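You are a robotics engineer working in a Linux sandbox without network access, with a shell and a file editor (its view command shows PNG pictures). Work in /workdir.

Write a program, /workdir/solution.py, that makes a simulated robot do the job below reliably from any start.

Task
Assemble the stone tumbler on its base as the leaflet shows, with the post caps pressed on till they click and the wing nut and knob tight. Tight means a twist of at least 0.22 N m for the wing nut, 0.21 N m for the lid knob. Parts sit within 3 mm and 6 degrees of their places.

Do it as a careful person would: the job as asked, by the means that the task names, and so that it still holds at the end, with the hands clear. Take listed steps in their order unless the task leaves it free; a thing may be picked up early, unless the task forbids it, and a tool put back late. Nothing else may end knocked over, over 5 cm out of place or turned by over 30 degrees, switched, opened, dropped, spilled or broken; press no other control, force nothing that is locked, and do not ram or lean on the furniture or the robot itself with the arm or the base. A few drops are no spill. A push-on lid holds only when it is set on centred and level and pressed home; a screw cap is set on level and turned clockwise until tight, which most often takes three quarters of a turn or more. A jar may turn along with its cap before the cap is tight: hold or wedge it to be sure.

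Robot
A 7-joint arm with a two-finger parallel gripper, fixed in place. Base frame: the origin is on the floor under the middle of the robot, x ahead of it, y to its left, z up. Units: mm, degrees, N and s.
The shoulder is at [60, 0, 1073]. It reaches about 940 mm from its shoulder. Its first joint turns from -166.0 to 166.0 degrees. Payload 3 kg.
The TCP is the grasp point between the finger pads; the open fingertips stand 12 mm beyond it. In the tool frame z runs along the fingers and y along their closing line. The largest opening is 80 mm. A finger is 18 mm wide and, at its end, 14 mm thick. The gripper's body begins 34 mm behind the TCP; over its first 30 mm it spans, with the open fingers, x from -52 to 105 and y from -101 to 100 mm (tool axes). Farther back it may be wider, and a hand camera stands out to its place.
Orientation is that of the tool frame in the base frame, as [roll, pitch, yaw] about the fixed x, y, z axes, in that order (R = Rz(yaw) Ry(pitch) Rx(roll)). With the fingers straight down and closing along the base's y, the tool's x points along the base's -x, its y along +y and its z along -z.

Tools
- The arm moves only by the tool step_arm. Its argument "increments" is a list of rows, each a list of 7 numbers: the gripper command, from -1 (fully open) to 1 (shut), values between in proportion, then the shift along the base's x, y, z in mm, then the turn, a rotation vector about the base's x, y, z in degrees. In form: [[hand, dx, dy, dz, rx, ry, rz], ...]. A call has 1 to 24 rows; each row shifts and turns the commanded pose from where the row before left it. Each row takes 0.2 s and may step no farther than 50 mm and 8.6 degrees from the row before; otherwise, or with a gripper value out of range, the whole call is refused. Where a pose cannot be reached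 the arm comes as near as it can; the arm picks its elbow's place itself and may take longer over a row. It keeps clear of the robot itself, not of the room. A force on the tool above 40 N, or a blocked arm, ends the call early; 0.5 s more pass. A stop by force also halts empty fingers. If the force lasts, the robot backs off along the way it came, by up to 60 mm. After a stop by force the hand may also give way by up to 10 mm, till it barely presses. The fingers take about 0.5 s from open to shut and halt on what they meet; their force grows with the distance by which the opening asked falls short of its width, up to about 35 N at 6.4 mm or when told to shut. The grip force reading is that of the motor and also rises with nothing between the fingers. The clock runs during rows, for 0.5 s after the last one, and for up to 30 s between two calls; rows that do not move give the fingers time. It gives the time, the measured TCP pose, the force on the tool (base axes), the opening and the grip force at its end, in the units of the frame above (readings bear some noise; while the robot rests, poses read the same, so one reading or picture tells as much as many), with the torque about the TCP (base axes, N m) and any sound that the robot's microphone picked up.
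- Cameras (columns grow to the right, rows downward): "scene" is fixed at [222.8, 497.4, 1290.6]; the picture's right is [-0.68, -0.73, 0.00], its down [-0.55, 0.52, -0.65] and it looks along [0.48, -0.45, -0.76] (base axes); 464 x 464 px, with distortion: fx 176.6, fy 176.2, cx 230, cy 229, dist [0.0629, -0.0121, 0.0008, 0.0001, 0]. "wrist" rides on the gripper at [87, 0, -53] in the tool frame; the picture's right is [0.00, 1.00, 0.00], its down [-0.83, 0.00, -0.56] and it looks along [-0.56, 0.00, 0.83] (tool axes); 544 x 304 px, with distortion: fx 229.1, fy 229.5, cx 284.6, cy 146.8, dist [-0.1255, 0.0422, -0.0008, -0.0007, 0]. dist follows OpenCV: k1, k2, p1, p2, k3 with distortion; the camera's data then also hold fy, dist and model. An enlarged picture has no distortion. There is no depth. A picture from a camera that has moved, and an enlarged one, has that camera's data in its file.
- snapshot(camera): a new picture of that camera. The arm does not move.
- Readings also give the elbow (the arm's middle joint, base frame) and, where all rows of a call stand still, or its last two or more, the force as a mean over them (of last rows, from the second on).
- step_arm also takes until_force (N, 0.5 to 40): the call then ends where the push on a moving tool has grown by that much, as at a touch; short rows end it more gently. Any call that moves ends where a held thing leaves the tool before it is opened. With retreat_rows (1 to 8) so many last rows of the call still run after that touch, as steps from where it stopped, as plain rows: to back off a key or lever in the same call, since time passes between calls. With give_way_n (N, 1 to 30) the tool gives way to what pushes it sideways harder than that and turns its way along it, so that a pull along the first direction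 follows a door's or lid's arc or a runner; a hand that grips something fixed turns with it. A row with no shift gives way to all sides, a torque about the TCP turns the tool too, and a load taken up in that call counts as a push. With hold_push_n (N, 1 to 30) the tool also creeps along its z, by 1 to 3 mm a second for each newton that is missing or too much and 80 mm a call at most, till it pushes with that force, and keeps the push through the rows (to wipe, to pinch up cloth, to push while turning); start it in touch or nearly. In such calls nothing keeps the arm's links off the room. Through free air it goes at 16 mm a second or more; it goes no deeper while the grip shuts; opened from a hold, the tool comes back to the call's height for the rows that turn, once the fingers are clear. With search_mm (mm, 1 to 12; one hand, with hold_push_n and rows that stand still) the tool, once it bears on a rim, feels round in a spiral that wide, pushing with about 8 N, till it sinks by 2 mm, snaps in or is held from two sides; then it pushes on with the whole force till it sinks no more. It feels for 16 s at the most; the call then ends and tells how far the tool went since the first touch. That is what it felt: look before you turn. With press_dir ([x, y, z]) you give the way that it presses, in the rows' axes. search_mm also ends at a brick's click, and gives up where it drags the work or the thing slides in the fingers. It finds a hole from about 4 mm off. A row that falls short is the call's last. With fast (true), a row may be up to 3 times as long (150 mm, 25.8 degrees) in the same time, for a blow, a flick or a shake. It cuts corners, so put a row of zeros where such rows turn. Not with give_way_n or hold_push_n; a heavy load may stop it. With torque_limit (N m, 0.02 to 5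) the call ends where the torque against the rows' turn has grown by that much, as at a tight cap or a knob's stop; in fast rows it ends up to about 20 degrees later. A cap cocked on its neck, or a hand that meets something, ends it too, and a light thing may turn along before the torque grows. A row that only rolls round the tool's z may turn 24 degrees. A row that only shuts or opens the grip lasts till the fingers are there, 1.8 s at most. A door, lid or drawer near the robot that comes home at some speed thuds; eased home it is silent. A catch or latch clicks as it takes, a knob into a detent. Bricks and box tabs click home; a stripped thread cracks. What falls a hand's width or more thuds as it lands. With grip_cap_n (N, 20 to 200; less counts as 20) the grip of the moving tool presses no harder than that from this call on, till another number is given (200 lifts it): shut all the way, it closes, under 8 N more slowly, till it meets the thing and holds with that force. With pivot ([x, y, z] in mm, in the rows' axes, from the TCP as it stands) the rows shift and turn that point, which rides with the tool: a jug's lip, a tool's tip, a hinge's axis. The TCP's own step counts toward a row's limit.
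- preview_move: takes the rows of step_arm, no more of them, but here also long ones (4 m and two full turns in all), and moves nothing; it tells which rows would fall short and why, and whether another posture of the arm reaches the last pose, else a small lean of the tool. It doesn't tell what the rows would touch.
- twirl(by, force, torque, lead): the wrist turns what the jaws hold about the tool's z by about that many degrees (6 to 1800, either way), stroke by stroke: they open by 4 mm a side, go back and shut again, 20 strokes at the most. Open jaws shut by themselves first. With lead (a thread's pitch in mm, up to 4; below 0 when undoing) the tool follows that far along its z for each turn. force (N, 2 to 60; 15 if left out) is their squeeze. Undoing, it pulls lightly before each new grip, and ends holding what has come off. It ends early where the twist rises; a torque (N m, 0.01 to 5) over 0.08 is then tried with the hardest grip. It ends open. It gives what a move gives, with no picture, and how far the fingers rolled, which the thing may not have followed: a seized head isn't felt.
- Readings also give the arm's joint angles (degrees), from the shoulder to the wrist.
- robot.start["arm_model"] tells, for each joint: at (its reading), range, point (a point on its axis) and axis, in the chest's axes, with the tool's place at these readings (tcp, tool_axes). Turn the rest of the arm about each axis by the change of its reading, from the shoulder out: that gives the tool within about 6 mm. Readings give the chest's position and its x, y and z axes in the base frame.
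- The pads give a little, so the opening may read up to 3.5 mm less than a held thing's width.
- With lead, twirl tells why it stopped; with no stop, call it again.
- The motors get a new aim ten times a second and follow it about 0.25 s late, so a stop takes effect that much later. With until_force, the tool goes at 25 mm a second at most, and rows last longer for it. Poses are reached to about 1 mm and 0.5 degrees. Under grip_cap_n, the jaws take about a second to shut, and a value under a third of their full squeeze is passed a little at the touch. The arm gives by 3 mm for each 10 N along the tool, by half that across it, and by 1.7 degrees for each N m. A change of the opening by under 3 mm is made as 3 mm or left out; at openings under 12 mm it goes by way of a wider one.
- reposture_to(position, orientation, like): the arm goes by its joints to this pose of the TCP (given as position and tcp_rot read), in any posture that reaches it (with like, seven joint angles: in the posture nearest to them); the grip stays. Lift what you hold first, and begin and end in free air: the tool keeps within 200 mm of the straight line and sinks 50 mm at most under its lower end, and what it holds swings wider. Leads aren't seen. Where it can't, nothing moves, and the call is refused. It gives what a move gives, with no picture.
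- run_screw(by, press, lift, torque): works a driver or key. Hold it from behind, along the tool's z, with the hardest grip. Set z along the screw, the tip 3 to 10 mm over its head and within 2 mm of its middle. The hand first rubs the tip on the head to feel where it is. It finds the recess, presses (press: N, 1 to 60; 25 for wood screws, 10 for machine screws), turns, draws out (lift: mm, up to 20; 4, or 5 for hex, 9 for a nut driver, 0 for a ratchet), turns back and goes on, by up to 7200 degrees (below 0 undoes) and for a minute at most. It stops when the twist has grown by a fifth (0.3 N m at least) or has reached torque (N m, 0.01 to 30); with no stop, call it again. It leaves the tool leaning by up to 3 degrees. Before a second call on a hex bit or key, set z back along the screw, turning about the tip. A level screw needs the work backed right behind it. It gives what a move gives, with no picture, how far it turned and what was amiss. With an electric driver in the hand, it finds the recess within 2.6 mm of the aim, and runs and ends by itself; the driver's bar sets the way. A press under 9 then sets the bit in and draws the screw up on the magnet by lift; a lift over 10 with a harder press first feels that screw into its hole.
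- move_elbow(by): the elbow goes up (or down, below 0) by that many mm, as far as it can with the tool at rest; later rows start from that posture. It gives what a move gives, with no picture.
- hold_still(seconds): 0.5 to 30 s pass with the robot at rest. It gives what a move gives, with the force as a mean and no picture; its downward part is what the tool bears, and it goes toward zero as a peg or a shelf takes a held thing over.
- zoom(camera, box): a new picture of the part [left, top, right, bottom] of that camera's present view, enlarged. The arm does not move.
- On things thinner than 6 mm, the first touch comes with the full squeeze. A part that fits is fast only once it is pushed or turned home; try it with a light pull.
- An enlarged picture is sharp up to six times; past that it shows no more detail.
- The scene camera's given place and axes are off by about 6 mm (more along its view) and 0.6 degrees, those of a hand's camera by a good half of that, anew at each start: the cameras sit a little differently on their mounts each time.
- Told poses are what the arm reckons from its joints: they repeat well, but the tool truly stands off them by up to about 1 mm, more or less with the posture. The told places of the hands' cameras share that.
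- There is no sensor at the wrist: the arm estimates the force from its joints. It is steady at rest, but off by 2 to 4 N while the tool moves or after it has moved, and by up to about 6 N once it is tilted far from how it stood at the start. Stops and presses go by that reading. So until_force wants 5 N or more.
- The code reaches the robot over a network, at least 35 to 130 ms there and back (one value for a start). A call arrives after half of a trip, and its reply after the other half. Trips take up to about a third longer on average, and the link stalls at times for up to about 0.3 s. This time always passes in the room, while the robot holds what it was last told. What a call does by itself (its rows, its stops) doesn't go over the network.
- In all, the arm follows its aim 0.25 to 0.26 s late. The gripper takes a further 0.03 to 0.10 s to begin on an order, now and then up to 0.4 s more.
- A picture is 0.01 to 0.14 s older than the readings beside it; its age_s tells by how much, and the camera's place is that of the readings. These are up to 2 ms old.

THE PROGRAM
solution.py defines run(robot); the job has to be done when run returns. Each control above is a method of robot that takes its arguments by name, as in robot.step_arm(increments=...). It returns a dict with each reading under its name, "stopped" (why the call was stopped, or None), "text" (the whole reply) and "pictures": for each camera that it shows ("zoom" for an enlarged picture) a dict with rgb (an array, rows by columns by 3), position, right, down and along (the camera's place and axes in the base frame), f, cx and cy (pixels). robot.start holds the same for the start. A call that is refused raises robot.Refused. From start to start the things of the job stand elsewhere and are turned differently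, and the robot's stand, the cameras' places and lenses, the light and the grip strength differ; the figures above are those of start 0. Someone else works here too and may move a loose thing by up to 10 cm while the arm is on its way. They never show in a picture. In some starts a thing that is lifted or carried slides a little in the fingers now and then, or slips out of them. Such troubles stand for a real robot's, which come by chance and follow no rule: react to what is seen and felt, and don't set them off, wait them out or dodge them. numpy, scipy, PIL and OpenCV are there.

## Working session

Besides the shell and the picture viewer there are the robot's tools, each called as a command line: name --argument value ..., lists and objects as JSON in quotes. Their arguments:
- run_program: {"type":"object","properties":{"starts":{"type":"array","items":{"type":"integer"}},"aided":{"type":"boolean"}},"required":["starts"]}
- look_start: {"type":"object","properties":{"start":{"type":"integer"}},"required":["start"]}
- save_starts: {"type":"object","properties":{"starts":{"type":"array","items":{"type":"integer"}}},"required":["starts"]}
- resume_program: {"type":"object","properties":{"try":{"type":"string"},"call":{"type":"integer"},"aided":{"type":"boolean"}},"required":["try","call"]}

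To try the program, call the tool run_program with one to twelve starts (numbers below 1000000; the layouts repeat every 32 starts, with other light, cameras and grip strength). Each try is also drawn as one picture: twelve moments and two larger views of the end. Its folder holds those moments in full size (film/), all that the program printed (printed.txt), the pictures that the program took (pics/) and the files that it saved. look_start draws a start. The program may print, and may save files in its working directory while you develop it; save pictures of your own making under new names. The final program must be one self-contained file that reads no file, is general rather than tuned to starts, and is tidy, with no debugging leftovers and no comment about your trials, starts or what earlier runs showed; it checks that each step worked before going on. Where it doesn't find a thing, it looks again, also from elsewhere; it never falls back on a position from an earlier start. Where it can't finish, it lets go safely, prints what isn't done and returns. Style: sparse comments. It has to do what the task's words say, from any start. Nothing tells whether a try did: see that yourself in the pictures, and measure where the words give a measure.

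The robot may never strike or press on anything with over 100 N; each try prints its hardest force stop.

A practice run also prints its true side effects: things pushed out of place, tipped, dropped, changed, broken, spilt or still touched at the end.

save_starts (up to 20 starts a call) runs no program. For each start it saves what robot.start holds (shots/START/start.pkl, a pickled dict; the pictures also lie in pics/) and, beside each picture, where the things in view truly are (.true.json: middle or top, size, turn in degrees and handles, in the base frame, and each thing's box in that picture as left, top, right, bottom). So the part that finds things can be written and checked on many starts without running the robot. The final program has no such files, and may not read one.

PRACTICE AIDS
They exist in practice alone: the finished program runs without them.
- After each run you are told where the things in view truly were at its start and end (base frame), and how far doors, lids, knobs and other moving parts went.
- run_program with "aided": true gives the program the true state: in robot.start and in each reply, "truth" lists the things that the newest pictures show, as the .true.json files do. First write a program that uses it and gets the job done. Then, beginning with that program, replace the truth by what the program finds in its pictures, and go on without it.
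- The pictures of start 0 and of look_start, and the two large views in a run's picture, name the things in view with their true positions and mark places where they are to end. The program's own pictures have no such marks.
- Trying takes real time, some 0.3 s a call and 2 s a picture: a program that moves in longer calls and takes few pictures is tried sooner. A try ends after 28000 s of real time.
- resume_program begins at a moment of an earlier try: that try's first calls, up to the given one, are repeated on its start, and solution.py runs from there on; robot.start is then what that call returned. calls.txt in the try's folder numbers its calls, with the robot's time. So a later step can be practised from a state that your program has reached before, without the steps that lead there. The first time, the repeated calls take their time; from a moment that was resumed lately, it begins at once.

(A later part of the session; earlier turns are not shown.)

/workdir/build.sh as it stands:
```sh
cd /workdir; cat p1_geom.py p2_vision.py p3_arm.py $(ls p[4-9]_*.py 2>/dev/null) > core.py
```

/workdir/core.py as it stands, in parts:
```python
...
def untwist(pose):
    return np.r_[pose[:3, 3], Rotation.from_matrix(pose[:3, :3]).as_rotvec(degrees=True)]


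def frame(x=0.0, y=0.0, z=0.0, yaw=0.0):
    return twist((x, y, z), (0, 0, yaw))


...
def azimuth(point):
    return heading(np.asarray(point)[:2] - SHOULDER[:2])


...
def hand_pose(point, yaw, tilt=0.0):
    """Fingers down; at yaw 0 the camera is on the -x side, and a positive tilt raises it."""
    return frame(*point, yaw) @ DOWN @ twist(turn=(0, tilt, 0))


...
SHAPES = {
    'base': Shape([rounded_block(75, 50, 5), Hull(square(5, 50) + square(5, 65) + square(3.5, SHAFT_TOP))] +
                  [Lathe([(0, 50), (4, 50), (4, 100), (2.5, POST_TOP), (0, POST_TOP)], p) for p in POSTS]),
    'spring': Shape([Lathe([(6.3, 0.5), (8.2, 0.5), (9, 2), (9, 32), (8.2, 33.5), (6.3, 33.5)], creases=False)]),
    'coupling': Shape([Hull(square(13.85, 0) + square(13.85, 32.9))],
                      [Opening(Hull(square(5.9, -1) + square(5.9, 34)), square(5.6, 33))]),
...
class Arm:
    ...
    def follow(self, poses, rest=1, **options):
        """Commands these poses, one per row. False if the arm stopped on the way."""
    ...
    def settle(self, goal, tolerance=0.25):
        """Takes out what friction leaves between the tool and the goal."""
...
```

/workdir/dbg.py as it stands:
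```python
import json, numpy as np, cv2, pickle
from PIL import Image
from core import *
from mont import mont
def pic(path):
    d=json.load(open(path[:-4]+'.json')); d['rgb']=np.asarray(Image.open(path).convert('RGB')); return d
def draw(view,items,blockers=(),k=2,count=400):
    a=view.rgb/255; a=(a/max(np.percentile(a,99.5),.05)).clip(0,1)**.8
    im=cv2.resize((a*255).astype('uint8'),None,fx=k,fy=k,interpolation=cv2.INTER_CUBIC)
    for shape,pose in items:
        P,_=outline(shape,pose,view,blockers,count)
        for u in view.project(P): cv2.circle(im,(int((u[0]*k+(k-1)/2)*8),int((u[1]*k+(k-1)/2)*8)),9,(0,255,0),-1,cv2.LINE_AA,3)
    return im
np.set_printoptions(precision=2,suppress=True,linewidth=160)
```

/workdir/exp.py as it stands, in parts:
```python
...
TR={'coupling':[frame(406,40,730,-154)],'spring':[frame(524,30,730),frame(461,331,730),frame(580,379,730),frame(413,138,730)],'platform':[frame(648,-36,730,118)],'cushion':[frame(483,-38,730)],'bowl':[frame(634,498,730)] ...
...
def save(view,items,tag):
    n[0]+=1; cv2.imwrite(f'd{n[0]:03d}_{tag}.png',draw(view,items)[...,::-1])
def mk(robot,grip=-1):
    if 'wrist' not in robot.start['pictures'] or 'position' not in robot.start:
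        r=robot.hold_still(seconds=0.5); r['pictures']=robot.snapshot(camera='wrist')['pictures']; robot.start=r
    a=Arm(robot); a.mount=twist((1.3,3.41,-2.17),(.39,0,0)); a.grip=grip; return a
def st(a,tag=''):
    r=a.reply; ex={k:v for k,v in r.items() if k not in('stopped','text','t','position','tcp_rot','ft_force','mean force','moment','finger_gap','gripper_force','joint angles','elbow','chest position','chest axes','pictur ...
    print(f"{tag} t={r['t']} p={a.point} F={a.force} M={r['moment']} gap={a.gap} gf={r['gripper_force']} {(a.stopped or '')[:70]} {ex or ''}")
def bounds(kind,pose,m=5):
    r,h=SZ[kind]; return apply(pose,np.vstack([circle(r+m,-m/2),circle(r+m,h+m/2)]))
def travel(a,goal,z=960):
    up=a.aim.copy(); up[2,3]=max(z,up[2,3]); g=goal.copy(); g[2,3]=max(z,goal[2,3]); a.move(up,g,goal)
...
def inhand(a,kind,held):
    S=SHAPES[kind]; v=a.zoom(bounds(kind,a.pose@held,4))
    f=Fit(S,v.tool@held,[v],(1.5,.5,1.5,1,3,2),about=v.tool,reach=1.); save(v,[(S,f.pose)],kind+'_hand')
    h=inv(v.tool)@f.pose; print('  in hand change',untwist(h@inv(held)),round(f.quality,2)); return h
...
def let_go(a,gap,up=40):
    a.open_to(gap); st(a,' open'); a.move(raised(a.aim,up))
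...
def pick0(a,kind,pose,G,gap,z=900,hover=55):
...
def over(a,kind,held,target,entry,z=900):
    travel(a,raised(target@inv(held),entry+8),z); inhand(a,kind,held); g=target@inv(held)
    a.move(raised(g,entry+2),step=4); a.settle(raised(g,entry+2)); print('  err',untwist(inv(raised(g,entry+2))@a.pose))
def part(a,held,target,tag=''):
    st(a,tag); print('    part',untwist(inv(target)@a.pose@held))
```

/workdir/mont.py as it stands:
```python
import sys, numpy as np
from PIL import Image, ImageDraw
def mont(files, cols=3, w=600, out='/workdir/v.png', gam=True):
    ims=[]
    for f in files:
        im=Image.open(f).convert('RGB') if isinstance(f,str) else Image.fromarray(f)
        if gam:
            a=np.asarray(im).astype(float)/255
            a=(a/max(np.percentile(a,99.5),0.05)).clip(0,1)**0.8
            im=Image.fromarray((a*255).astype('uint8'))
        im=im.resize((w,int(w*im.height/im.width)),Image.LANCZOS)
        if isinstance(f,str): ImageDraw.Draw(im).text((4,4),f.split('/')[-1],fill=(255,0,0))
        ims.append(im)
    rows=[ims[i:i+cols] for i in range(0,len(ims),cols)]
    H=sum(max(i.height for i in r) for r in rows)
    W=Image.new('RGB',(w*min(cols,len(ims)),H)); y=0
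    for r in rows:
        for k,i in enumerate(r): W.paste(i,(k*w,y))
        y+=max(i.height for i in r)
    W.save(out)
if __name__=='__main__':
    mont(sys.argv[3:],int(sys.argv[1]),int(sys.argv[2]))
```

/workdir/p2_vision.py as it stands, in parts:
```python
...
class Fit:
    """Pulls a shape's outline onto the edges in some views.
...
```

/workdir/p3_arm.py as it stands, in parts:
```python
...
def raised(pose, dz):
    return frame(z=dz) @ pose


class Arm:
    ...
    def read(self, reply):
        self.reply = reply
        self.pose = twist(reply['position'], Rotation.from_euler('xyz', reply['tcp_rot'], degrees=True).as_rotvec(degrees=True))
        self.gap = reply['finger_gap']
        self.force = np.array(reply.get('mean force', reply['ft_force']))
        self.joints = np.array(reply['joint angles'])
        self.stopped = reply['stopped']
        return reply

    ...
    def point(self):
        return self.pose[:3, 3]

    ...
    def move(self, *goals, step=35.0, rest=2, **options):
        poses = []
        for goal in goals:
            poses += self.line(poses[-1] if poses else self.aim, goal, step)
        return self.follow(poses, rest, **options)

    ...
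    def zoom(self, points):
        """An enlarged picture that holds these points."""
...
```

resume_program --try "008_start0" --call 246

```text
start 0: the program ran to its end; ended at 387 s after 7 calls; force stops 0; side effects: none; picture: runs/009_start0/film.png
truly, at the start (base frame, mm): drive coupling middle [406.0, 40.0, 746.0], turned -154.0 degrees; coil spring middle [524.0, 30.0, 747.0], turned 138.0 degrees; coil spring middle [461.0, 331.0, 747.0], turned 34.0 degrees; coil spring middle [580.0, 379.0, 747.0], turned -102.0 degrees; coil spring middle [413.0, 138.0, 747.0], turned -177.0 degrees; bowl platform middle [648.0, -36.0, 794.0], turned 118.0 degrees; bowl cushion middle [483.0, -38.0, 735.0], turned -90.0 degrees; tumbler bowl middle [634.0, 498.0, 767.0], turned 92.0 degrees; steel spacer middle [539.0, 96.0, 735.0], turned 68.0 degrees; bowl lid middle [447.0, 454.0, 744.0], turned -94.0 degrees; nylon washer middle [483.0, 192.0, 735.0], turned 141.0 degrees; post cap middle [703.0, 317.0, 740.0], turned -6.0 degrees; post cap middle [468.0, 64.0, 740.0], turned -159.0 degrees; post cap middle [452.0, 104.0, 740.0], turned 83.0 degrees; post cap middle [380.0, -7.0, 740.0], turned 79.0 degrees; wing nut middle [655.0, 92.0, 739.0], turned -16.0 degrees
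truly, at the end (base frame, mm): bowl platform middle [598.0, 226.0, 878.0], turned 90.0 degrees; bowl cushion middle [598.0, 225.0, 824.0], turned -89.0 degrees; tumbler bowl middle [649.0, 513.0, 767.0], turned 93.0 degrees; steel spacer middle [539.0, 96.0, 735.0], turned 68.0 degrees; bowl lid middle [447.0, 454.0, 744.0], turned -94.0 degrees; nylon washer middle [483.0, 192.0, 735.0], turned 141.0 degrees; post cap middle [648.0, 275.0, 829.0], turned -7.0 degrees; post cap middle [548.0, 275.0, 829.0], turned -102.0 degrees; post cap middle [548.0, 175.0, 829.0], turned 78.0 degrees; post cap middle [648.0, 175.0, 829.0], turned 80.0 degrees; wing nut middle [655.0, 92.0, 739.0], turned -16.0 degrees; lid knob middle [504.0, -116.0, 739.0], turned -39.0 degrees; leaflet middle [921.0, 438.0, 863.0], turned -92.0 degrees
would fall short: row 1 (row 1: the arm is stretched; short by 52.0 mm and 6.0 degrees; no clear posture reaches the last pose from here; it does with the tool turned by [15.0, -26.0, 0.0] degrees about the base axes)
t: 384.7
position: [760.2, 365.9, 1016.4]
tcp_rot: [-180.0, -0.2, -156.0]
ft_force: [-0.4, -0.3, 0.2]
moment: [0.03, 0.18, -0.05]
finger_gap: 80.0
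gripper_force: 0.0
joint angles: [19.1, 66.4, 34.4, 25.0, -31.2, 92.7, 8.9]
elbow: [344.0, 148.0, 1136.9]
out of reach, approached as far as the arm can: row 8 (row 8: the arm is stretched; short by 19.0 mm and 2.0 degrees)
joints allow a turn about the tool's z of: [110.0, -220.0]
chest position: [0.2, -0.1, 1073.1]
chest axes: [[1.0, 0.0001, 0.0], [-0.0001, 1.0, 0.0], [0.0, 0.0, 1.0]]
[ 800.  400. 1020.]
t: 386.2
position: [730.4, 366.0, 1017.1]
tcp_rot: [-180.0, -0.2, -156.0]
ft_force: [0.5, -0.1, 0.3]
mean force: [0.27, 0.01, 0.06]
moment: [0.12, -0.05, -0.17]
finger_gap: 80.0
gripper_force: 0.1
joint angles: [6.9, 52.2, 40.9, 56.6, -31.6, 80.9, 16.6]
elbow: [339.0, 87.9, 1217.0]
joints allow a turn about the tool's z of: [110.0, -230.0]
chest position: [0.2, -0.1, 1073.1]
chest axes: [[1.0, 0.0, 0.0], [0.0, 1.0, 0.0], [0.0, 0.0, 1.0]]
[700.2, 366.2, 1017.2] [-180.0, -0.2, -156.0]
None
```

```bash
cd /workdir; python3 - <<'E'
s=open('p3_arm.py').read()
s=s.replace("""        self.stopped = reply['stopped']
""","""        self.stopped = reply['stopped'] or next((key for key in reply if key.startswith('out of reach')), None)
""")
open('p3_arm.py','w').write(s)
E
sh build.sh; cat > solution.py <<'E'
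import sys; sys.path.insert(0,'/workdir')
from exp import *
def look(a,kind,T,tag,yaw=0):
    travel(a,hand_pose(T[:3,3]*(1,1,0)+(0,0,965),yaw),975)
    v=a.zoom(bounds(kind,T,20)); f=Fit(SHAPES[kind],T,[v],(.1,.1,4,0,0,0),reach=2); save(v,[(SHAPES[kind],f.pose)],tag); print('  z',f.pose[2,3],f.quality)
def run(robot):
    a=mk(robot); R=frame(597.2,224.9,730,-0.1)
    P=frame(649,513,730); az=azimuth(P[:3,3])
    G=frame(yaw=az)@frame(0,-71.6,0)@hand_pose((0,0,67),180,35)
    h=pick0(a,'bowl',P,G,24,z=1000)
    h=inhand(a,'bowl',h)
    T=R@frame(0,0,98,-90)
    over(a,'bowl',h,T,115,z=1020)
    a.move(raised(a.aim,-50),step=5,until_force=6); part(a,h,T,' mid')
    a.move(raised(a.aim,-70),step=2.5,until_force=8); part(a,h,T,' low')
    inhand(a,'bowl',h)
    let_go(a,24,80); look(a,'bowl',T,'bowl_on')
    h=pick0(a,'spacer',TR['spacer'][0],hand_pose((0,0,13),0),44,z=990)
    T=R@frame(0,0,138)
    over(a,'spacer',h,T,75,z=990)
    a.move(raised(a.aim,-(a.point[2]-910.5)),step=3,until_force=6); part(a,h,T,' low')
    let_go(a,40,50); look(a,'spacer',T,'spacer_on')
E
```

```text
(no output)
```

resume_program --try "008_start0" --call 246

```text
start 0: the program ran to its end; ended at 469 s after 54 calls; force stops 3, the hardest at 52 N; side effects: none; picture: runs/010_start0/film.png
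truly, at the start (base frame, mm): drive coupling middle [406.0, 40.0, 746.0], turned -154.0 degrees; coil spring middle [524.0, 30.0, 747.0], turned 138.0 degrees; coil spring middle [461.0, 331.0, 747.0], turned 34.0 degrees; coil spring middle [580.0, 379.0, 747.0], turned -102.0 degrees; coil spring middle [413.0, 138.0, 747.0], turned -177.0 degrees; bowl platform middle [648.0, -36.0, 794.0], turned 118.0 degrees; bowl cushion middle [483.0, -38.0, 735.0], turned -90.0 degrees; tumbler bowl middle [634.0, 498.0, 767.0], turned 92.0 degrees; steel spacer middle [539.0, 96.0, 735.0], turned 68.0 degrees; bowl lid middle [447.0, 454.0, 744.0], turned -94.0 degrees; nylon washer middle [483.0, 192.0, 735.0], turned 141.0 degrees; post cap middle [703.0, 317.0, 740.0], turned -6.0 degrees; post cap middle [468.0, 64.0, 740.0], turned -159.0 degrees; post cap middle [452.0, 104.0, 740.0], turned 83.0 degrees; post cap middle [380.0, -7.0, 740.0], turned 79.0 degrees; wing nut middle [655.0, 92.0, 739.0], turned -16.0 degrees
truly, at the end (base frame, mm): bowl platform middle [599.0, 226.0, 878.0], turned 90.0 degrees; tumbler bowl middle [600.0, 227.0, 866.0], turned 4.0 degrees; steel spacer middle [539.0, 96.0, 735.0], turned 68.0 degrees; bowl lid middle [447.0, 454.0, 744.0], turned -94.0 degrees; nylon washer middle [483.0, 192.0, 735.0], turned 141.0 degrees; post cap middle [548.0, 275.0, 829.0], turned -102.0 degrees; post cap middle [548.0, 175.0, 830.0], turned 78.0 degrees; lid knob middle [504.0, -116.0, 739.0], turned -39.0 degrees; leaflet middle [921.0, 438.0, 863.0], turned -92.0 degrees
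ap=5.0 gf=34.8  
 up t=402.8 p=[696.5 457.5 822. ] F=[-1.78  0.01 -2.2 ] M=[0.1, -0.29, -0.11] gap=5.0 gf=35.1  
  in hand change [ 0.63  0.64  0.78 -1.31 -0.37 -0.9 ] 0.6
  in hand change [ 0.64  0.64  0.79 -1.34 -0.27 -0.94] 0.6
  in hand change [-0.17 -0.01  0.21 -0.09  0.4  -0.32] 0.63
  err [-0.08 -0.24 -0.06 -0.    0.04 -0.29]
 mid t=417.9 p=[542.2 178.6 962. ] F=[-0.6  -0.35 -1.87] M=[-0.04, 0.06, -0.01] gap=5.0 gf=34.8  
    part [-0.05 -0.3  66.9   0.09  0.14  0.27]
 low t=424.9 p=[542.2 178.8 895.7] F=[-0.3  0.2  0.2] M=[-0.04, -0.04, 0.09] gap=5.0 gf=35.1 stopped in row 5: the force on the tool changed by as much as was aske {'stopped in row 5': "the force on the tool changed by as much as was asked; the commanded pose now lies on the row's line, as far along as the tool got"}
    part [-0.2  -0.01  0.8   0.28  0.16  0.18]
  in hand change [-0.01  0.04 -0.15  0.09  0.12  0.02] 0.6
 open t=426.4 p=[542.1 178.8 895.7] F=[-0.4   0.39 -0.62] M=[-0.04, -0.06, 0.11] gap=24.0 gf=0.1  
  z 828.0439490900708 0.6006530402700146
spacer at [538.35  95.1  730.     0.    -0.     0.  ] 0.75
 down t=442.8 p=[543.6  90.2 858.9] F=[-2.7 -3.5  7. ] M=[0.68, -0.1, 0.06] gap=44.0 gf=0.1 stopped in row 3: the force on the tool passed its limit at 44 N (the  {'stops so far': '3, the hardest at 52 N', 'stopped in row 3': 'the force on the tool passed its limit at 44 N (the readings are from after the stop); the commanded pose is now the measured one'}
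 shut t=444.2 p=[543.8  89.8 859.1] F=[-4.2  -4.1   9.09] M=[0.85, -0.24, 0.25] gap=0.0 gf=26.7  {'stops so far': '3, the hardest at 52 N'}
 up t=446.1 p=[543.6  90.4 882.8] F=[-0.57  0.17 -0.25] M=[-0.02, 0.0, -0.1] gap=0.0 gf=27.8  {'stops so far': '3, the hardest at 52 N'}
  in hand change [ 0.09  0.18 -1.02  0.09 -0.    0.19] 0.11
  in hand change [-0.28 -0.05  0.94  0.35  0.12 -0.08] 0.07
  err [-0.07  0.32 -0.06 -0.02 -0.06 -0.31]
 low t=464.9 p=[602.8 219.  954.9] F=[-1.3 -0.8  0.8] M=[-0.06, 0.01, 0.06] gap=0.0 gf=26.8 stopped in row 18: the force on the tool changed by as much as was ask {'stops so far': '3, the hardest at 52 N', 'stopped in row 18': "the force on the tool changed by as much as was asked; the commanded pose now lies on the row's line, as far along as the tool got"}
    part [  0.33  -1.02 -42.     0.    -0.     0.3 ]
 open t=466.2 p=[602.6 219.8 954.8] F=[-0.31 -0.7   1.34] M=[-0.05, 0.13, 0.09] gap=40.0 gf=0.1  {'stops so far': '3, the hardest at 52 N'}
  z 864.7092345761519 0.27087454652305915
```

```bash
cd /workdir; grep -n zoom runs/010_start0/calls.txt | tail -8; cat >> exp.py <<'E'
def look(a,kind,T,tag,yaw=0,free=(.1,.1,4,0,0,0)):
    travel(a,hand_pose(T[:3,3]*(1,1,0)+(0,0,965),yaw),975)
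    v=a.zoom(bounds(kind,T,20)); f=Fit(SHAPES[kind],T,[v],free,reach=2); save(v,[(SHAPES[kind],f.pose)],tag); print('  z',untwist(f.pose),f.quality)
R=frame(597.2,224.9,730,-0.1)
E
cat > solution.py <<'E'
import sys; sys.path.insert(0,'/workdir')
from exp import *
def run(robot):
    a=mk(robot)
    h=pick0(a,'spacer',TR['spacer'][0],hand_pose((0,0,13),66),44,z=990)
    T=R@frame(0,0,138,-66)
    over(a,'spacer',h,T,75,z=990)
    a.move(raised(a.aim,-(a.point[2]-911)),step=3,until_force=6); part(a,h,T,' low')
    let_go(a,40,50); look(a,'spacer',T,'spacer_on')
    h=pick0(a,'nut',TR['nut'][0],hand_pose((0,0,20),90),60,z=990)
    T=R@frame(0,0,156,-90)
    over(a,'nut',h,T,57,z=990)
    a.move(raised(a.aim,-(a.point[2]-911)),step=3,until_force=6); part(a,h,T,' low')
    let_go(a,56,50); look(a,'nut',T,'nut_on',0,(.1,.1,4,0,0,10)); look(a,'nut',T,'nut_on',90,(.1,.1,4,0,0,10))
E
```

```text
262:262 403.0 s zoom
265:265 409.7 s zoom
274:274 424.9 s zoom
279:279 435.5 s zoom
281:281 439.2 s zoom
287:287 446.1 s zoom
289:289 450.1 s zoom
300:300 469.4 s zoom
```

resume_program --try "010_start0" --call 279

```text
start 0: the program ran to its end; ended at 504 s after 44 calls; force stops 0; side effects: none; picture: runs/011_start0/film.png
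truly, at the start (base frame, mm): drive coupling middle [406.0, 40.0, 746.0], turned -154.0 degrees; coil spring middle [524.0, 30.0, 747.0], turned 138.0 degrees; coil spring middle [461.0, 331.0, 747.0], turned 34.0 degrees; coil spring middle [580.0, 379.0, 747.0], turned -102.0 degrees; coil spring middle [413.0, 138.0, 747.0], turned -177.0 degrees; bowl platform middle [648.0, -36.0, 794.0], turned 118.0 degrees; bowl cushion middle [483.0, -38.0, 735.0], turned -90.0 degrees; tumbler bowl middle [634.0, 498.0, 767.0], turned 92.0 degrees; steel spacer middle [539.0, 96.0, 735.0], turned 68.0 degrees; bowl lid middle [447.0, 454.0, 744.0], turned -94.0 degrees; nylon washer middle [483.0, 192.0, 735.0], turned 141.0 degrees; post cap middle [703.0, 317.0, 740.0], turned -6.0 degrees; post cap middle [468.0, 64.0, 740.0], turned -159.0 degrees; post cap middle [452.0, 104.0, 740.0], turned 83.0 degrees; post cap middle [380.0, -7.0, 740.0], turned 79.0 degrees; wing nut middle [655.0, 92.0, 739.0], turned -16.0 degrees
truly, at the end (base frame, mm): bowl platform middle [597.0, 226.0, 878.0], turned 90.0 degrees; tumbler bowl middle [597.0, 226.0, 866.0], turned 3.0 degrees; steel spacer middle [597.0, 226.0, 874.0], turned -2.0 degrees; bowl lid middle [447.0, 454.0, 744.0], turned -94.0 degrees; nylon washer middle [483.0, 192.0, 735.0], turned 141.0 degrees; post cap middle [548.0, 275.0, 829.0], turned -102.0 degrees; post cap middle [548.0, 175.0, 829.0], turned 78.0 degrees; post cap middle [648.0, 175.0, 829.0], turned 80.0 degrees; wing nut middle [614.0, 187.0, 850.0], turned -58.0 degrees; lid knob middle [504.0, -116.0, 739.0], turned -39.0 degrees; leaflet middle [921.0, 438.0, 863.0], turned -92.0 degrees
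spacer at [538.23  95.02 730.    -0.     0.     0.  ] 0.65
 down t=445.2 p=[538.   94.8 743.1] F=[-0.21 -0.65  0.19] M=[0.09, 0.08, 0.07] gap=44.0 gf=0.1  
 shut t=446.6 p=[538.   94.8 743.1] F=[-0.43 -0.72  0.  ] M=[0.09, 0.09, 0.04] gap=26.9 gf=35.1  
 up t=448.5 p=[537.6  94.2 767.9] F=[0.36 0.13 0.26] M=[0.05, 0.09, 0.06] gap=26.9 gf=34.7  
  in hand change [-0.14 -0.91  0.2  -0.05  0.24  0.12] 0.83
  in hand change [-0.14 -0.93  0.25 -0.05  0.42  0.11] 0.79
  err [ 0.11 -0.02 -0.3  -0.1   0.1   0.2 ]
 low t=463.5 p=[597.2 224.6 910.2] F=[-0.89 -0.31 -0.05] M=[-0.05, -0.2, 0.02] gap=26.9 gf=35.1  
    part [ 0.47  0.08 29.1  -0.05  0.13 -0.2 ]
 open t=464.9 p=[597.2 224.6 910.2] F=[-1.04 -0.27  0.32] M=[-0.03, -0.22, 0.0] gap=40.0 gf=0.1  
  z [597.01 225.12 867.66   0.    -0.   -66.1 ] 0.5722038178444543
nut at [654.74  90.9  730.    -0.     0.   -15.81] 0.79
 down t=478.6 p=[654.5  90.6 749.9] F=[ 1.  -0.2  0.5] M=[0.08, 0.05, -0.13] gap=60.0 gf=0.2  
 shut t=479.9 p=[654.5  90.6 750.1] F=[0.44 0.61 0.29] M=[-0.12, -0.04, -0.1] gap=42.5 gf=35.6  
 up t=481.9 p=[654.8  90.8 775.1] F=[-0.04  0.24 -0.28] M=[0.1, 0.01, -0.08] gap=42.5 gf=34.7  
  in hand change [-0.8  -0.63  0.88  1.25  0.83  0.12] 0.8
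  in hand change [-0.02  0.05 -1.23 -0.04 -0.06 -0.04] 0.23
  err [ 0.04  0.96 -0.5  -0.2  -0.    0.11]
 low t=494.7 p=[596.6 226.  955.2] F=[ 0.  -0.2  2. ] M=[0.1, -0.06, -0.17] gap=0.0 gf=27.3 stopped in row 6: the force on the tool changed by as much as was aske {'stopped in row 6': "the force on the tool changed by as much as was asked; the commanded pose now lies on the row's line, as far along as the tool got"}
    part [-1.02 -0.25 49.3  -0.    0.2  -0.11]
 open t=496.3 p=[596.7 225.6 955.1] F=[-0.59 -0.27  0.94] M=[0.11, -0.03, 0.06] gap=56.1 gf=0.1  
  z [597.2  224.89 883.77  -0.     0.   -92.63] 0.0961843697623157
  z [597.19 224.89 883.86   0.     0.   -90.5 ] 0.17015399703190162
```

```bash
cd /workdir; cat runs/011_start0/printed.txt | cut -c1-200; python3 mont.py 4 480 runs/010_start0/d00[1256]*.png runs/011_start0/d00[1-9]*.png
```

```text
spacer at [538.23  95.02 730.    -0.     0.     0.  ] 0.65
 down t=445.2 p=[538.   94.8 743.1] F=[-0.21 -0.65  0.19] M=[0.09, 0.08, 0.07] gap=44.0 gf=0.1  
 shut t=446.6 p=[538.   94.8 743.1] F=[-0.43 -0.72  0.  ] M=[0.09, 0.09, 0.04] gap=26.9 gf=35.1  
 up t=448.5 p=[537.6  94.2 767.9] F=[0.36 0.13 0.26] M=[0.05, 0.09, 0.06] gap=26.9 gf=34.7  
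  in hand change [-0.14 -0.91  0.2  -0.05  0.24  0.12] 0.83
  in hand change [-0.14 -0.93  0.25 -0.05  0.42  0.11] 0.79
  err [ 0.11 -0.02 -0.3  -0.1   0.1   0.2 ]
 low t=463.5 p=[597.2 224.6 910.2] F=[-0.89 -0.31 -0.05] M=[-0.05, -0.2, 0.02] gap=26.9 gf=35.1  
    part [ 0.47  0.08 29.1  -0.05  0.13 -0.2 ]
 open t=464.9 p=[597.2 224.6 910.2] F=[-1.04 -0.27  0.32] M=[-0.03, -0.22, 0.0] gap=40.0 gf=0.1  
  z [597.01 225.12 867.66   0.    -0.   -66.1 ] 0.5722038178444543
nut at [654.74  90.9  730.    -0.     0.   -15.81] 0.79
 down t=478.6 p=[654.5  90.6 749.9] F=[ 1.  -0.2  0.5] M=[0.08, 0.05, -0.13] gap=60.0 gf=0.2  
 shut t=479.9 p=[654.5  90.6 750.1] F=[0.44 0.61 0.29] M=[-0.12, -0.04, -0.1] gap=42.5 gf=35.6  
 up t=481.9 p=[654.8  90.8 775.1] F=[-0.04  0.24 -0.28] M=[0.1, 0.01, -0.08] gap=42.5 gf=34.7  
  in hand change [-0.8  -0.63  0.88  1.25  0.83  0.12] 0.8
  in hand change [-0.02  0.05 -1.23 -0.04 -0.06 -0.04] 0.23
  err [ 0.04  0.96 -0.5  -0.2  -0.    0.11]
 low t=494.7 p=[596.6 226.  955.2] F=[ 0.  -0.2  2. ] M=[0.1, -0.06, -0.17] gap=0.0 gf=27.3 stopped in row 6: the force on the tool changed by as much as was aske {'stopped in row 6': "the force on th
    part [-1.02 -0.25 49.3  -0.    0.2  -0.11]
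 open t=496.3 p=[596.7 225.6 955.1] F=[-0.59 -0.27  0.94] M=[0.11, -0.03, 0.06] gap=56.1 gf=0.1  
  z [597.2  224.89 883.77  -0.     0.   -92.63] 0.0961843697623157
  z [597.19 224.89 883.86   0.     0.   -90.5 ] 0.17015399703190162
```

View /workdir/v.png

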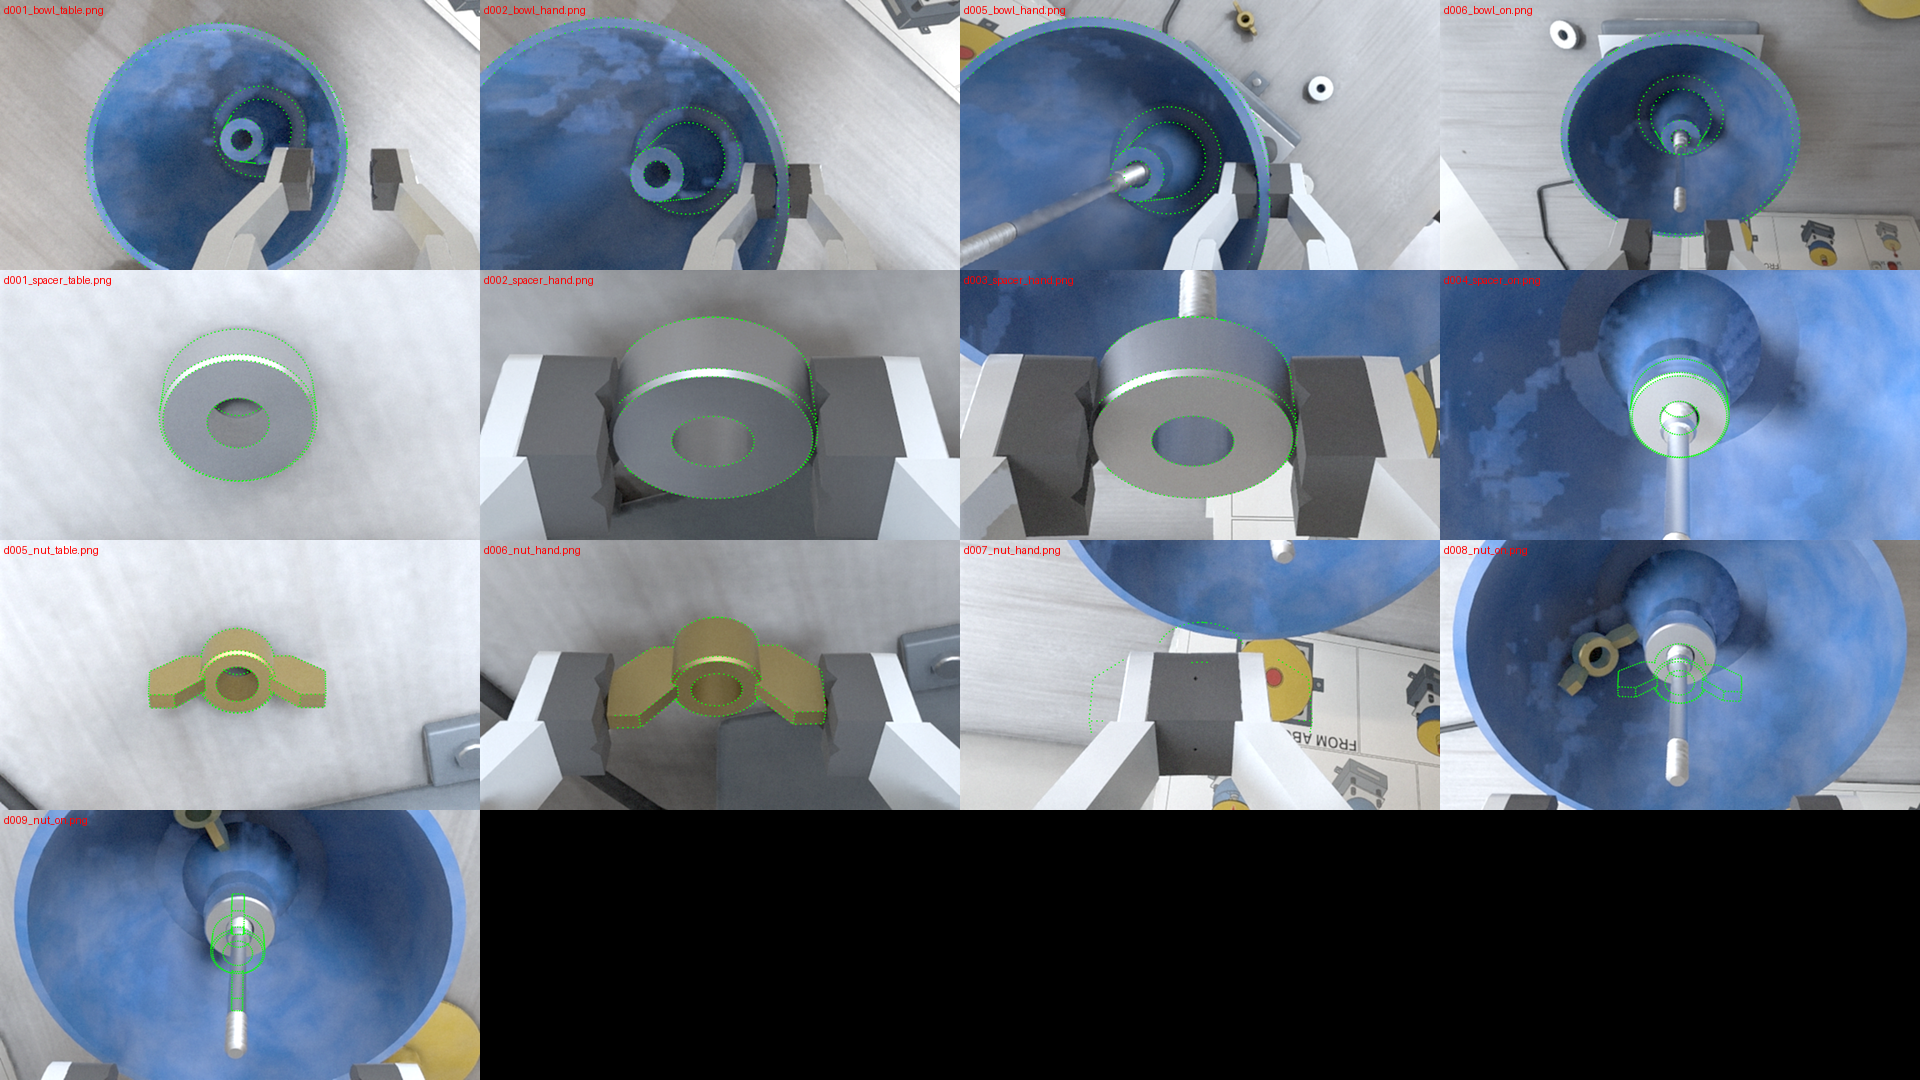

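```bash
cd /workdir; tail -22 runs/011_start0/calls.txt; ls runs/011_start0/ runs/011_start0/film; cat > solution.py <<'E'
import sys; sys.path.insert(0,'/workdir')
from exp import *
def run(robot):
    a=mk(robot,1)
    a.move(raised(a.aim,200)); print(a.reply['text']); inhand(a,'nut',inv(hand_pose((0,0,20),90)))
    for k in range(10):
        a.move(frame(-6,13)@a.aim); st(a)
    inhand(a,'nut',inv(hand_pose((0,0,20),90)))
    for k in range(4):
        a.move(a.aim@frame(yaw=20)); st(a)
    inhand(a,'nut',inv(hand_pose((0,0,20),90)))
E
```

```text
302 473.4 s zoom
303 474.9 s step_arm
304 476.7 s step_arm
305 477.6 s step_arm
306 478.6 s step_arm
307 479.9 s step_arm
308 481.9 s step_arm
309 481.9 s zoom
310 486.3 s step_arm
311 486.3 s zoom
312 489.2 s step_arm
313 490.2 s step_arm
314 491.1 s step_arm
315 492.1 s step_arm
316 493.0 s step_arm
317 494.7 s step_arm
318 496.3 s step_arm
319 497.6 s step_arm
320 499.2 s step_arm
321 499.2 s zoom
322 503.8 s step_arm
323 503.8 s zoom
runs/011_start0/:
calls.txt
d001_spacer_table.png
d002_spacer_hand.png
d003_spacer_hand.png
d004_spacer_on.png
d005_nut_table.png
d006_nut_hand.png
d007_nut_hand.png
d008_nut_on.png
d009_nut_on.png
film
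film.png
pics
printed.txt
solution.py

runs/011_start0/film:
00_380s.png
01_401s.png
02_401s.png
03_423s.png
04_423s.png
05_447s.png
06_447s.png
07_473s.png
08_473s.png
09_499s.png
10_499s.png
11_504s.png
```

resume_program --try "011_start0" --call 309

```text
start 0: the program ran to its end; ended at 505 s after 20 calls; force stops 0; side effects: tu nut is still touched; picture: runs/012_start0/film.png
truly, at the start (base frame, mm): drive coupling middle [406.0, 40.0, 746.0], turned -154.0 degrees; coil spring middle [524.0, 30.0, 747.0], turned 138.0 degrees; coil spring middle [461.0, 331.0, 747.0], turned 34.0 degrees; coil spring middle [580.0, 379.0, 747.0], turned -102.0 degrees; coil spring middle [413.0, 138.0, 747.0], turned -177.0 degrees; bowl platform middle [648.0, -36.0, 794.0], turned 118.0 degrees; bowl cushion middle [483.0, -38.0, 735.0], turned -90.0 degrees; tumbler bowl middle [634.0, 498.0, 767.0], turned 92.0 degrees; steel spacer middle [539.0, 96.0, 735.0], turned 68.0 degrees; bowl lid middle [447.0, 454.0, 744.0], turned -94.0 degrees; nylon washer middle [483.0, 192.0, 735.0], turned 141.0 degrees; post cap middle [703.0, 317.0, 740.0], turned -6.0 degrees; post cap middle [468.0, 64.0, 740.0], turned -159.0 degrees; post cap middle [452.0, 104.0, 740.0], turned 83.0 degrees; post cap middle [380.0, -7.0, 740.0], turned 79.0 degrees; wing nut middle [655.0, 92.0, 739.0], turned -16.0 degrees
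truly, at the end (base frame, mm): bowl platform middle [597.0, 226.0, 878.0], turned 90.0 degrees; tumbler bowl middle [597.0, 226.0, 866.0], turned 3.0 degrees; steel spacer middle [597.0, 226.0, 874.0], turned 1.0 degrees; bowl lid middle [447.0, 454.0, 744.0], turned -94.0 degrees; nylon washer middle [483.0, 192.0, 735.0], turned 141.0 degrees; post cap middle [548.0, 275.0, 829.0], turned -102.0 degrees; post cap middle [548.0, 175.0, 829.0], turned 78.0 degrees; wing nut middle [596.0, 221.0, 964.0], turned -96.0 degrees; lid knob middle [504.0, -116.0, 739.0], turned -39.0 degrees; leaflet middle [921.0, 438.0, 863.0], turned -92.0 degrees
t: 485.5
position: [654.9, 90.6, 974.8]
tcp_rot: [179.8, -0.3, -105.6]
ft_force: [0.0, -0.2, 1.4]
mean force: [-0.04, -0.22, 1.16]
moment: [0.04, 0.09, -0.05]
finger_gap: 42.5
gripper_force: 34.9
joint angles: [-49.6, 31.9, 65.0, 111.4, -34.2, 59.1, -43.4]
elbow: [244.1, -101.1, 1323.0]
joints allow a turn about the tool's z of: [180.0, -180.0]
chest position: [0.2, -0.1, 1073.1]
chest axes: [[1.0, 0.0, 0.0], [0.0, 1.0, 0.0], [0.0, 0.0, 1.0]]
  in hand change [-0.32  0.19  0.4   1.62  0.83  0.01] 0.74
 t=486.9 p=[648.8 103.4 974.5] F=[0.07 0.1  0.21] M=[0.05, -0.01, -0.02] gap=42.5 gf=35.2  
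 t=488.0 p=[643.3 116.6 974.8] F=[ 0.45 -0.52  0.14] M=[0.01, 0.14, -0.09] gap=42.5 gf=34.8  
 t=489.2 p=[637.1 129.4 974.7] F=[ 0.39 -0.56  0.14] M=[0.0, 0.22, 0.01] gap=42.5 gf=34.8  
 t=490.3 p=[631.3 142.7 974.7] F=[ 0.17  0.57 -0.44] M=[-0.03, 0.13, -0.11] gap=42.5 gf=35.1  
 t=491.5 p=[624.5 155.7 974.5] F=[-0.85  0.19 -0.15] M=[0.06, -0.18, -0.09] gap=42.5 gf=35.2  
 t=492.6 p=[619.  168.7 974.4] F=[ 0.53  0.28 -0.94] M=[0.09, 0.17, 0.06] gap=42.5 gf=35.1  
 t=493.8 p=[612.6 181.6 975.1] F=[ 0.04  0.24 -0.15] M=[-0.01, 0.06, -0.04] gap=42.5 gf=34.9  
 t=494.9 p=[606.6 194.8 974.8] F=[ 0.93 -0.41  0.33] M=[0.26, -0.08, -0.12] gap=42.5 gf=34.5  
 t=496.1 p=[600.9 207.7 974.7] F=[ 0.1  -0.32  0.85] M=[-0.05, 0.12, 0.0] gap=42.5 gf=34.7  
 t=497.2 p=[594.9 221.1 974.4] F=[0.49 0.34 0.07] M=[0.07, 0.11, -0.03] gap=42.5 gf=35.2  
  in hand change [-0.56  0.15  0.63  1.75  0.67 -0.01] 0.78
 t=499.4 p=[595.2 220.8 974.7] F=[-0.29 -0.06  0.08] M=[0.06, -0.13, -0.16] gap=42.5 gf=35.2  
 t=501.3 p=[595.2 220.7 974.4] F=[-0.25 -0.34 -0.22] M=[-0.01, 0.0, 0.12] gap=42.5 gf=35.2  
 t=503.3 p=[594.5 220.7 975. ] F=[-0.53 -0.32 -0.58] M=[0.06, -0.1, 0.04] gap=42.5 gf=35.0  
 t=505.2 p=[595.6 220.2 974.9] F=[ 0.08 -0.28 -0.43] M=[-0.06, -0.09, -0.08] gap=42.5 gf=35.3  
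  in hand change [-0.72  0.2   0.81  2.14  0.5   0.53] 0.8
```

```bash
cd /workdir; python3 mont.py 3 600 runs/012_start0/d00[1-9]*.png
```

```text
(no output)
```

View /workdir/v.png

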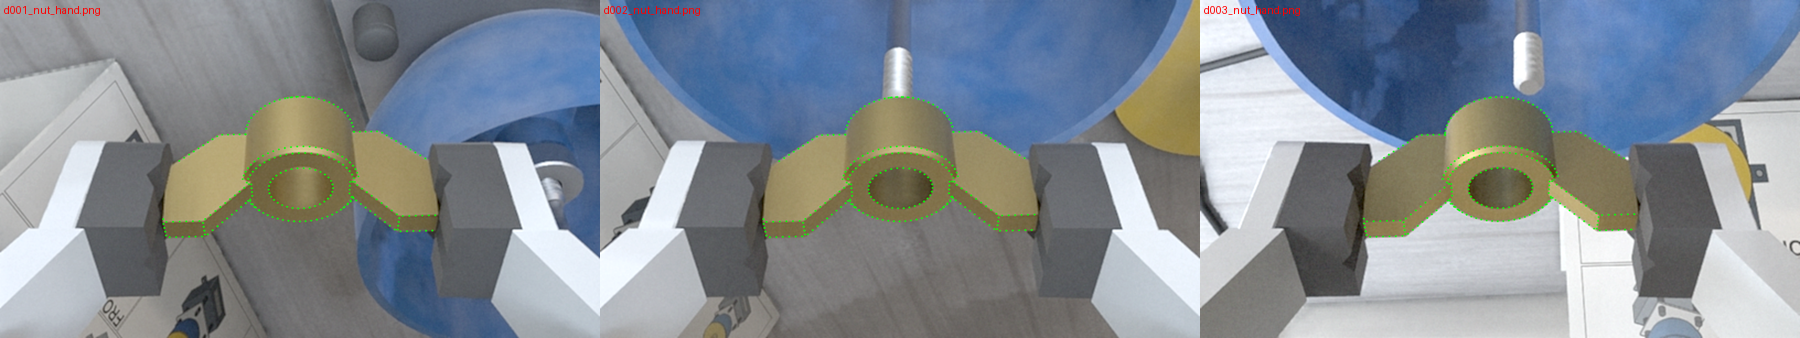

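```bash
cd /workdir; cat > solution.py <<'E'
import sys; sys.path.insert(0,'/workdir')
from exp import *
def run(robot):
    a=mk(robot,1); h=inv(hand_pose((0,0,20),90))
    T=R@frame(0,0,156,-90)
    for k in range(6):
        travel(a,raised(T@inv(h),65),990); print(a.reply['text']); 
        if a.stopped: break
        inhand(a,'nut',h)
        travel(a,hand_pose((654.8,90.8,790),74),990); st(a)
        if a.stopped: break
        inhand(a,'nut',h)
E
```

```text
(no output)
```

resume_program --try "011_start0" --call 309

```text
start 0: the program ran to its end; ended at 497 s after 8 calls; force stops 0; side effects: none; picture: runs/013_start0/film.png
truly, at the start (base frame, mm): drive coupling middle [406.0, 40.0, 746.0], turned -154.0 degrees; coil spring middle [524.0, 30.0, 747.0], turned 138.0 degrees; coil spring middle [461.0, 331.0, 747.0], turned 34.0 degrees; coil spring middle [580.0, 379.0, 747.0], turned -102.0 degrees; coil spring middle [413.0, 138.0, 747.0], turned -177.0 degrees; bowl platform middle [648.0, -36.0, 794.0], turned 118.0 degrees; bowl cushion middle [483.0, -38.0, 735.0], turned -90.0 degrees; tumbler bowl middle [634.0, 498.0, 767.0], turned 92.0 degrees; steel spacer middle [539.0, 96.0, 735.0], turned 68.0 degrees; bowl lid middle [447.0, 454.0, 744.0], turned -94.0 degrees; nylon washer middle [483.0, 192.0, 735.0], turned 141.0 degrees; post cap middle [703.0, 317.0, 740.0], turned -6.0 degrees; post cap middle [468.0, 64.0, 740.0], turned -159.0 degrees; post cap middle [452.0, 104.0, 740.0], turned 83.0 degrees; post cap middle [380.0, -7.0, 740.0], turned 79.0 degrees; wing nut middle [655.0, 92.0, 739.0], turned -16.0 degrees
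truly, at the end (base frame, mm): coil spring middle [648.0, 174.0, 797.0], turned 44.0 degrees; coil spring middle [547.0, 175.0, 797.0], turned 180.0 degrees; bowl platform middle [597.0, 226.0, 878.0], turned 90.0 degrees; tumbler bowl middle [597.0, 226.0, 866.0], turned 3.0 degrees; steel spacer middle [597.0, 226.0, 874.0], turned 1.0 degrees; bowl lid middle [447.0, 454.0, 744.0], turned -94.0 degrees; nylon washer middle [483.0, 192.0, 735.0], turned 141.0 degrees; post cap middle [548.0, 275.0, 829.0], turned -102.0 degrees; post cap middle [548.0, 175.0, 829.0], turned 78.0 degrees; post cap middle [648.0, 175.0, 829.0], turned 80.0 degrees; wing nut middle [594.0, 128.0, 746.0], turned 38.0 degrees; lid knob middle [504.0, -116.0, 739.0], turned -39.0 degrees
t: 489.1
position: [596.5, 225.0, 972.0]
tcp_rot: [-179.8, -0.1, -179.9]
ft_force: [0.0, 0.4, -0.2]
mean force: [-0.09, 0.4, -0.27]
moment: [-0.11, 0.07, -0.08]
finger_gap: 41.9
gripper_force: 32.4
joint angles: [-29.9, 21.1, 55.8, 117.2, -22.1, 52.9, 37.7]
elbow: [230.1, -19.0, 1351.0]
joints allow a turn about the tool's z of: [90.0, -270.0]
chest position: [0.2, -0.1, 1073.1]
chest axes: [[1.0, 0.0, 0.0], [0.0, 1.0, 0.0], [0.0, 0.0, 1.0]]
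  in hand change [ 0.57  0.37  0.63 -0.4  -0.9   0.42] 0.19
 t=494.6 p=[653.7  90.6 790.6] F=[1.04 0.46 0.46] M=[-0.09, 0.0, -0.01] gap=41.9 gf=32.9  
  in hand change [ 0.03  0.    1.23  1.06 -4.11  0.32] 0.21
t: 497.2
position: [648.8, 101.6, 990.2]
tcp_rot: [-179.9, 0.2, -111.9]
ft_force: [0.0, 0.4, -0.2]
moment: [0.02, -0.09, -0.09]
finger_gap: 0.0
gripper_force: 27.3
joint angles: [-49.9, 28.9, 66.0, 112.2, -30.9, 59.0, -37.9]
elbow: [235.0, -91.1, 1332.9]
joints allow a turn about the tool's z of: [170.0, -190.0]
chest position: [0.1, -0.1, 1073.1]
chest axes: [[1.0, -0.0001, 0.0001], [0.0001, 1.0, 0.0], [-0.0001, 0.0, 1.0]]
heard: thud
stopped in row 10: the held thing left the tool; the commanded pose is now the measured one
```

```bash
cd /workdir; python3 mont.py 3 600 runs/013_start0/d00[1-9]*.png
```

```text
(no output)
```

View /workdir/v.png

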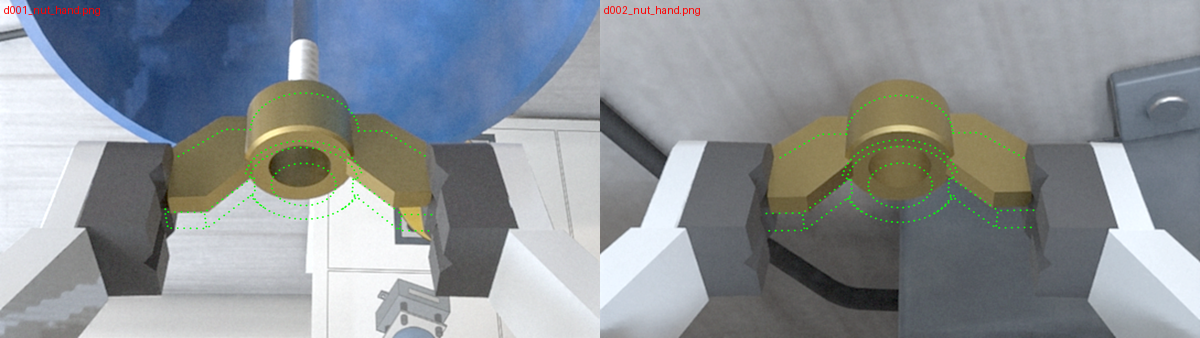

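```bash
cd /workdir; tail -2 runs/012_start0/calls.txt; cat > solution.py <<'E'
import sys; sys.path.insert(0,'/workdir')
from exp import *
def run(robot):
    a=mk(robot,1); h=inv(hand_pose((0,0,20),90))
    print(robot.move_elbow(by=200)['text']); a.follow([],1); a.aim=a.pose
    T=R@frame(0,0,156,-90); g=T@inv(h)
    a.move(raised(g,61),step=4); a.settle(raised(g,61))
    a.move(raised(a.aim,-(a.point[2]-910.5)),step=3,until_force=6); part(a,h,T,' low')
    let_go(a,56,50); look(a,'nut',T,'nut_on',0,(.1,.1,4,0,0,10)); look(a,'nut',T,'nut_on',90,(.1,.1,4,0,0,10))
E
```

```text
328 505.2 s step_arm
329 505.2 s zoom
```

resume_program --try "012_start0" --call 329

```text
start 0: the program ran to its end; ended at 527 s after 16 calls; force stops 0; side effects: none; picture: runs/014_start0/film.png
truly, at the start (base frame, mm): drive coupling middle [406.0, 40.0, 746.0], turned -154.0 degrees; coil spring middle [524.0, 30.0, 747.0], turned 138.0 degrees; coil spring middle [461.0, 331.0, 747.0], turned 34.0 degrees; coil spring middle [580.0, 379.0, 747.0], turned -102.0 degrees; coil spring middle [413.0, 138.0, 747.0], turned -177.0 degrees; bowl platform middle [648.0, -36.0, 794.0], turned 118.0 degrees; bowl cushion middle [483.0, -38.0, 735.0], turned -90.0 degrees; tumbler bowl middle [634.0, 498.0, 767.0], turned 92.0 degrees; steel spacer middle [539.0, 96.0, 735.0], turned 68.0 degrees; bowl lid middle [447.0, 454.0, 744.0], turned -94.0 degrees; nylon washer middle [483.0, 192.0, 735.0], turned 141.0 degrees; post cap middle [703.0, 317.0, 740.0], turned -6.0 degrees; post cap middle [468.0, 64.0, 740.0], turned -159.0 degrees; post cap middle [452.0, 104.0, 740.0], turned 83.0 degrees; post cap middle [380.0, -7.0, 740.0], turned 79.0 degrees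; wing nut middle [655.0, 92.0, 739.0], turned -16.0 degrees
truly, at the end (base frame, mm): bowl platform middle [597.0, 226.0, 878.0], turned 90.0 degrees; tumbler bowl middle [597.0, 226.0, 866.0], turned 3.0 degrees; steel spacer middle [597.0, 226.0, 874.0], turned 1.0 degrees; bowl lid middle [447.0, 454.0, 744.0], turned -94.0 degrees; nylon washer middle [483.0, 192.0, 735.0], turned 141.0 degrees; post cap middle [548.0, 275.0, 829.0], turned -102.0 degrees; post cap middle [548.0, 175.0, 829.0], turned 78.0 degrees; post cap middle [648.0, 175.0, 829.0], turned 80.0 degrees; wing nut middle [597.0, 226.0, 894.0], turned -90.0 degrees; lid knob middle [504.0, -116.0, 739.0], turned -39.0 degrees; leaflet middle [921.0, 438.0, 863.0], turned -92.0 degrees
t: 507.4
position: [594.7, 220.6, 974.6]
tcp_rot: [-179.6, -0.2, 174.5]
ft_force: [0.0, -1.1, 0.6]
moment: [0.03, -0.02, 0.1]
finger_gap: 42.5
gripper_force: 34.9
joint angles: [-21.4, 16.5, 45.9, 117.9, -15.3, 51.8, 38.5]
elbow: [217.0, 2.0, 1360.0]
out of reach, approached as far as the arm can: row 1
chest position: [0.2, -0.1, 1073.1]
chest axes: [[1.0, 0.0, 0.0], [0.0, 1.0, 0.0], [0.0, 0.0, 1.0]]
 low t=518.2 p=[596.8 225.2 909.9] F=[-0.7   0.59 -0.38] M=[-0.14, -0.17, 0.18] gap=42.5 gf=35.1  
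    part [-0.3  -0.37  3.9   0.1  -0.   -0.2 ]
 open t=519.4 p=[596.8 225.2 909.9] F=[-0.7   0.65 -0.09] M=[-0.15, -0.18, 0.2] gap=55.5 gf=0.0  
  z [597.21 224.49 883.13   0.     0.   -90.77] 0.7219772677798584
  z [596.92 225.02 884.14  -0.    -0.   -90.92] 0.5990036154796489
```

```bash
cd /workdir; python3 mont.py 2 800 runs/014_start0/d00[1-9]*.png; tail -1 runs/014_start0/calls.txt
```

```text
345 526.9 s zoom
```

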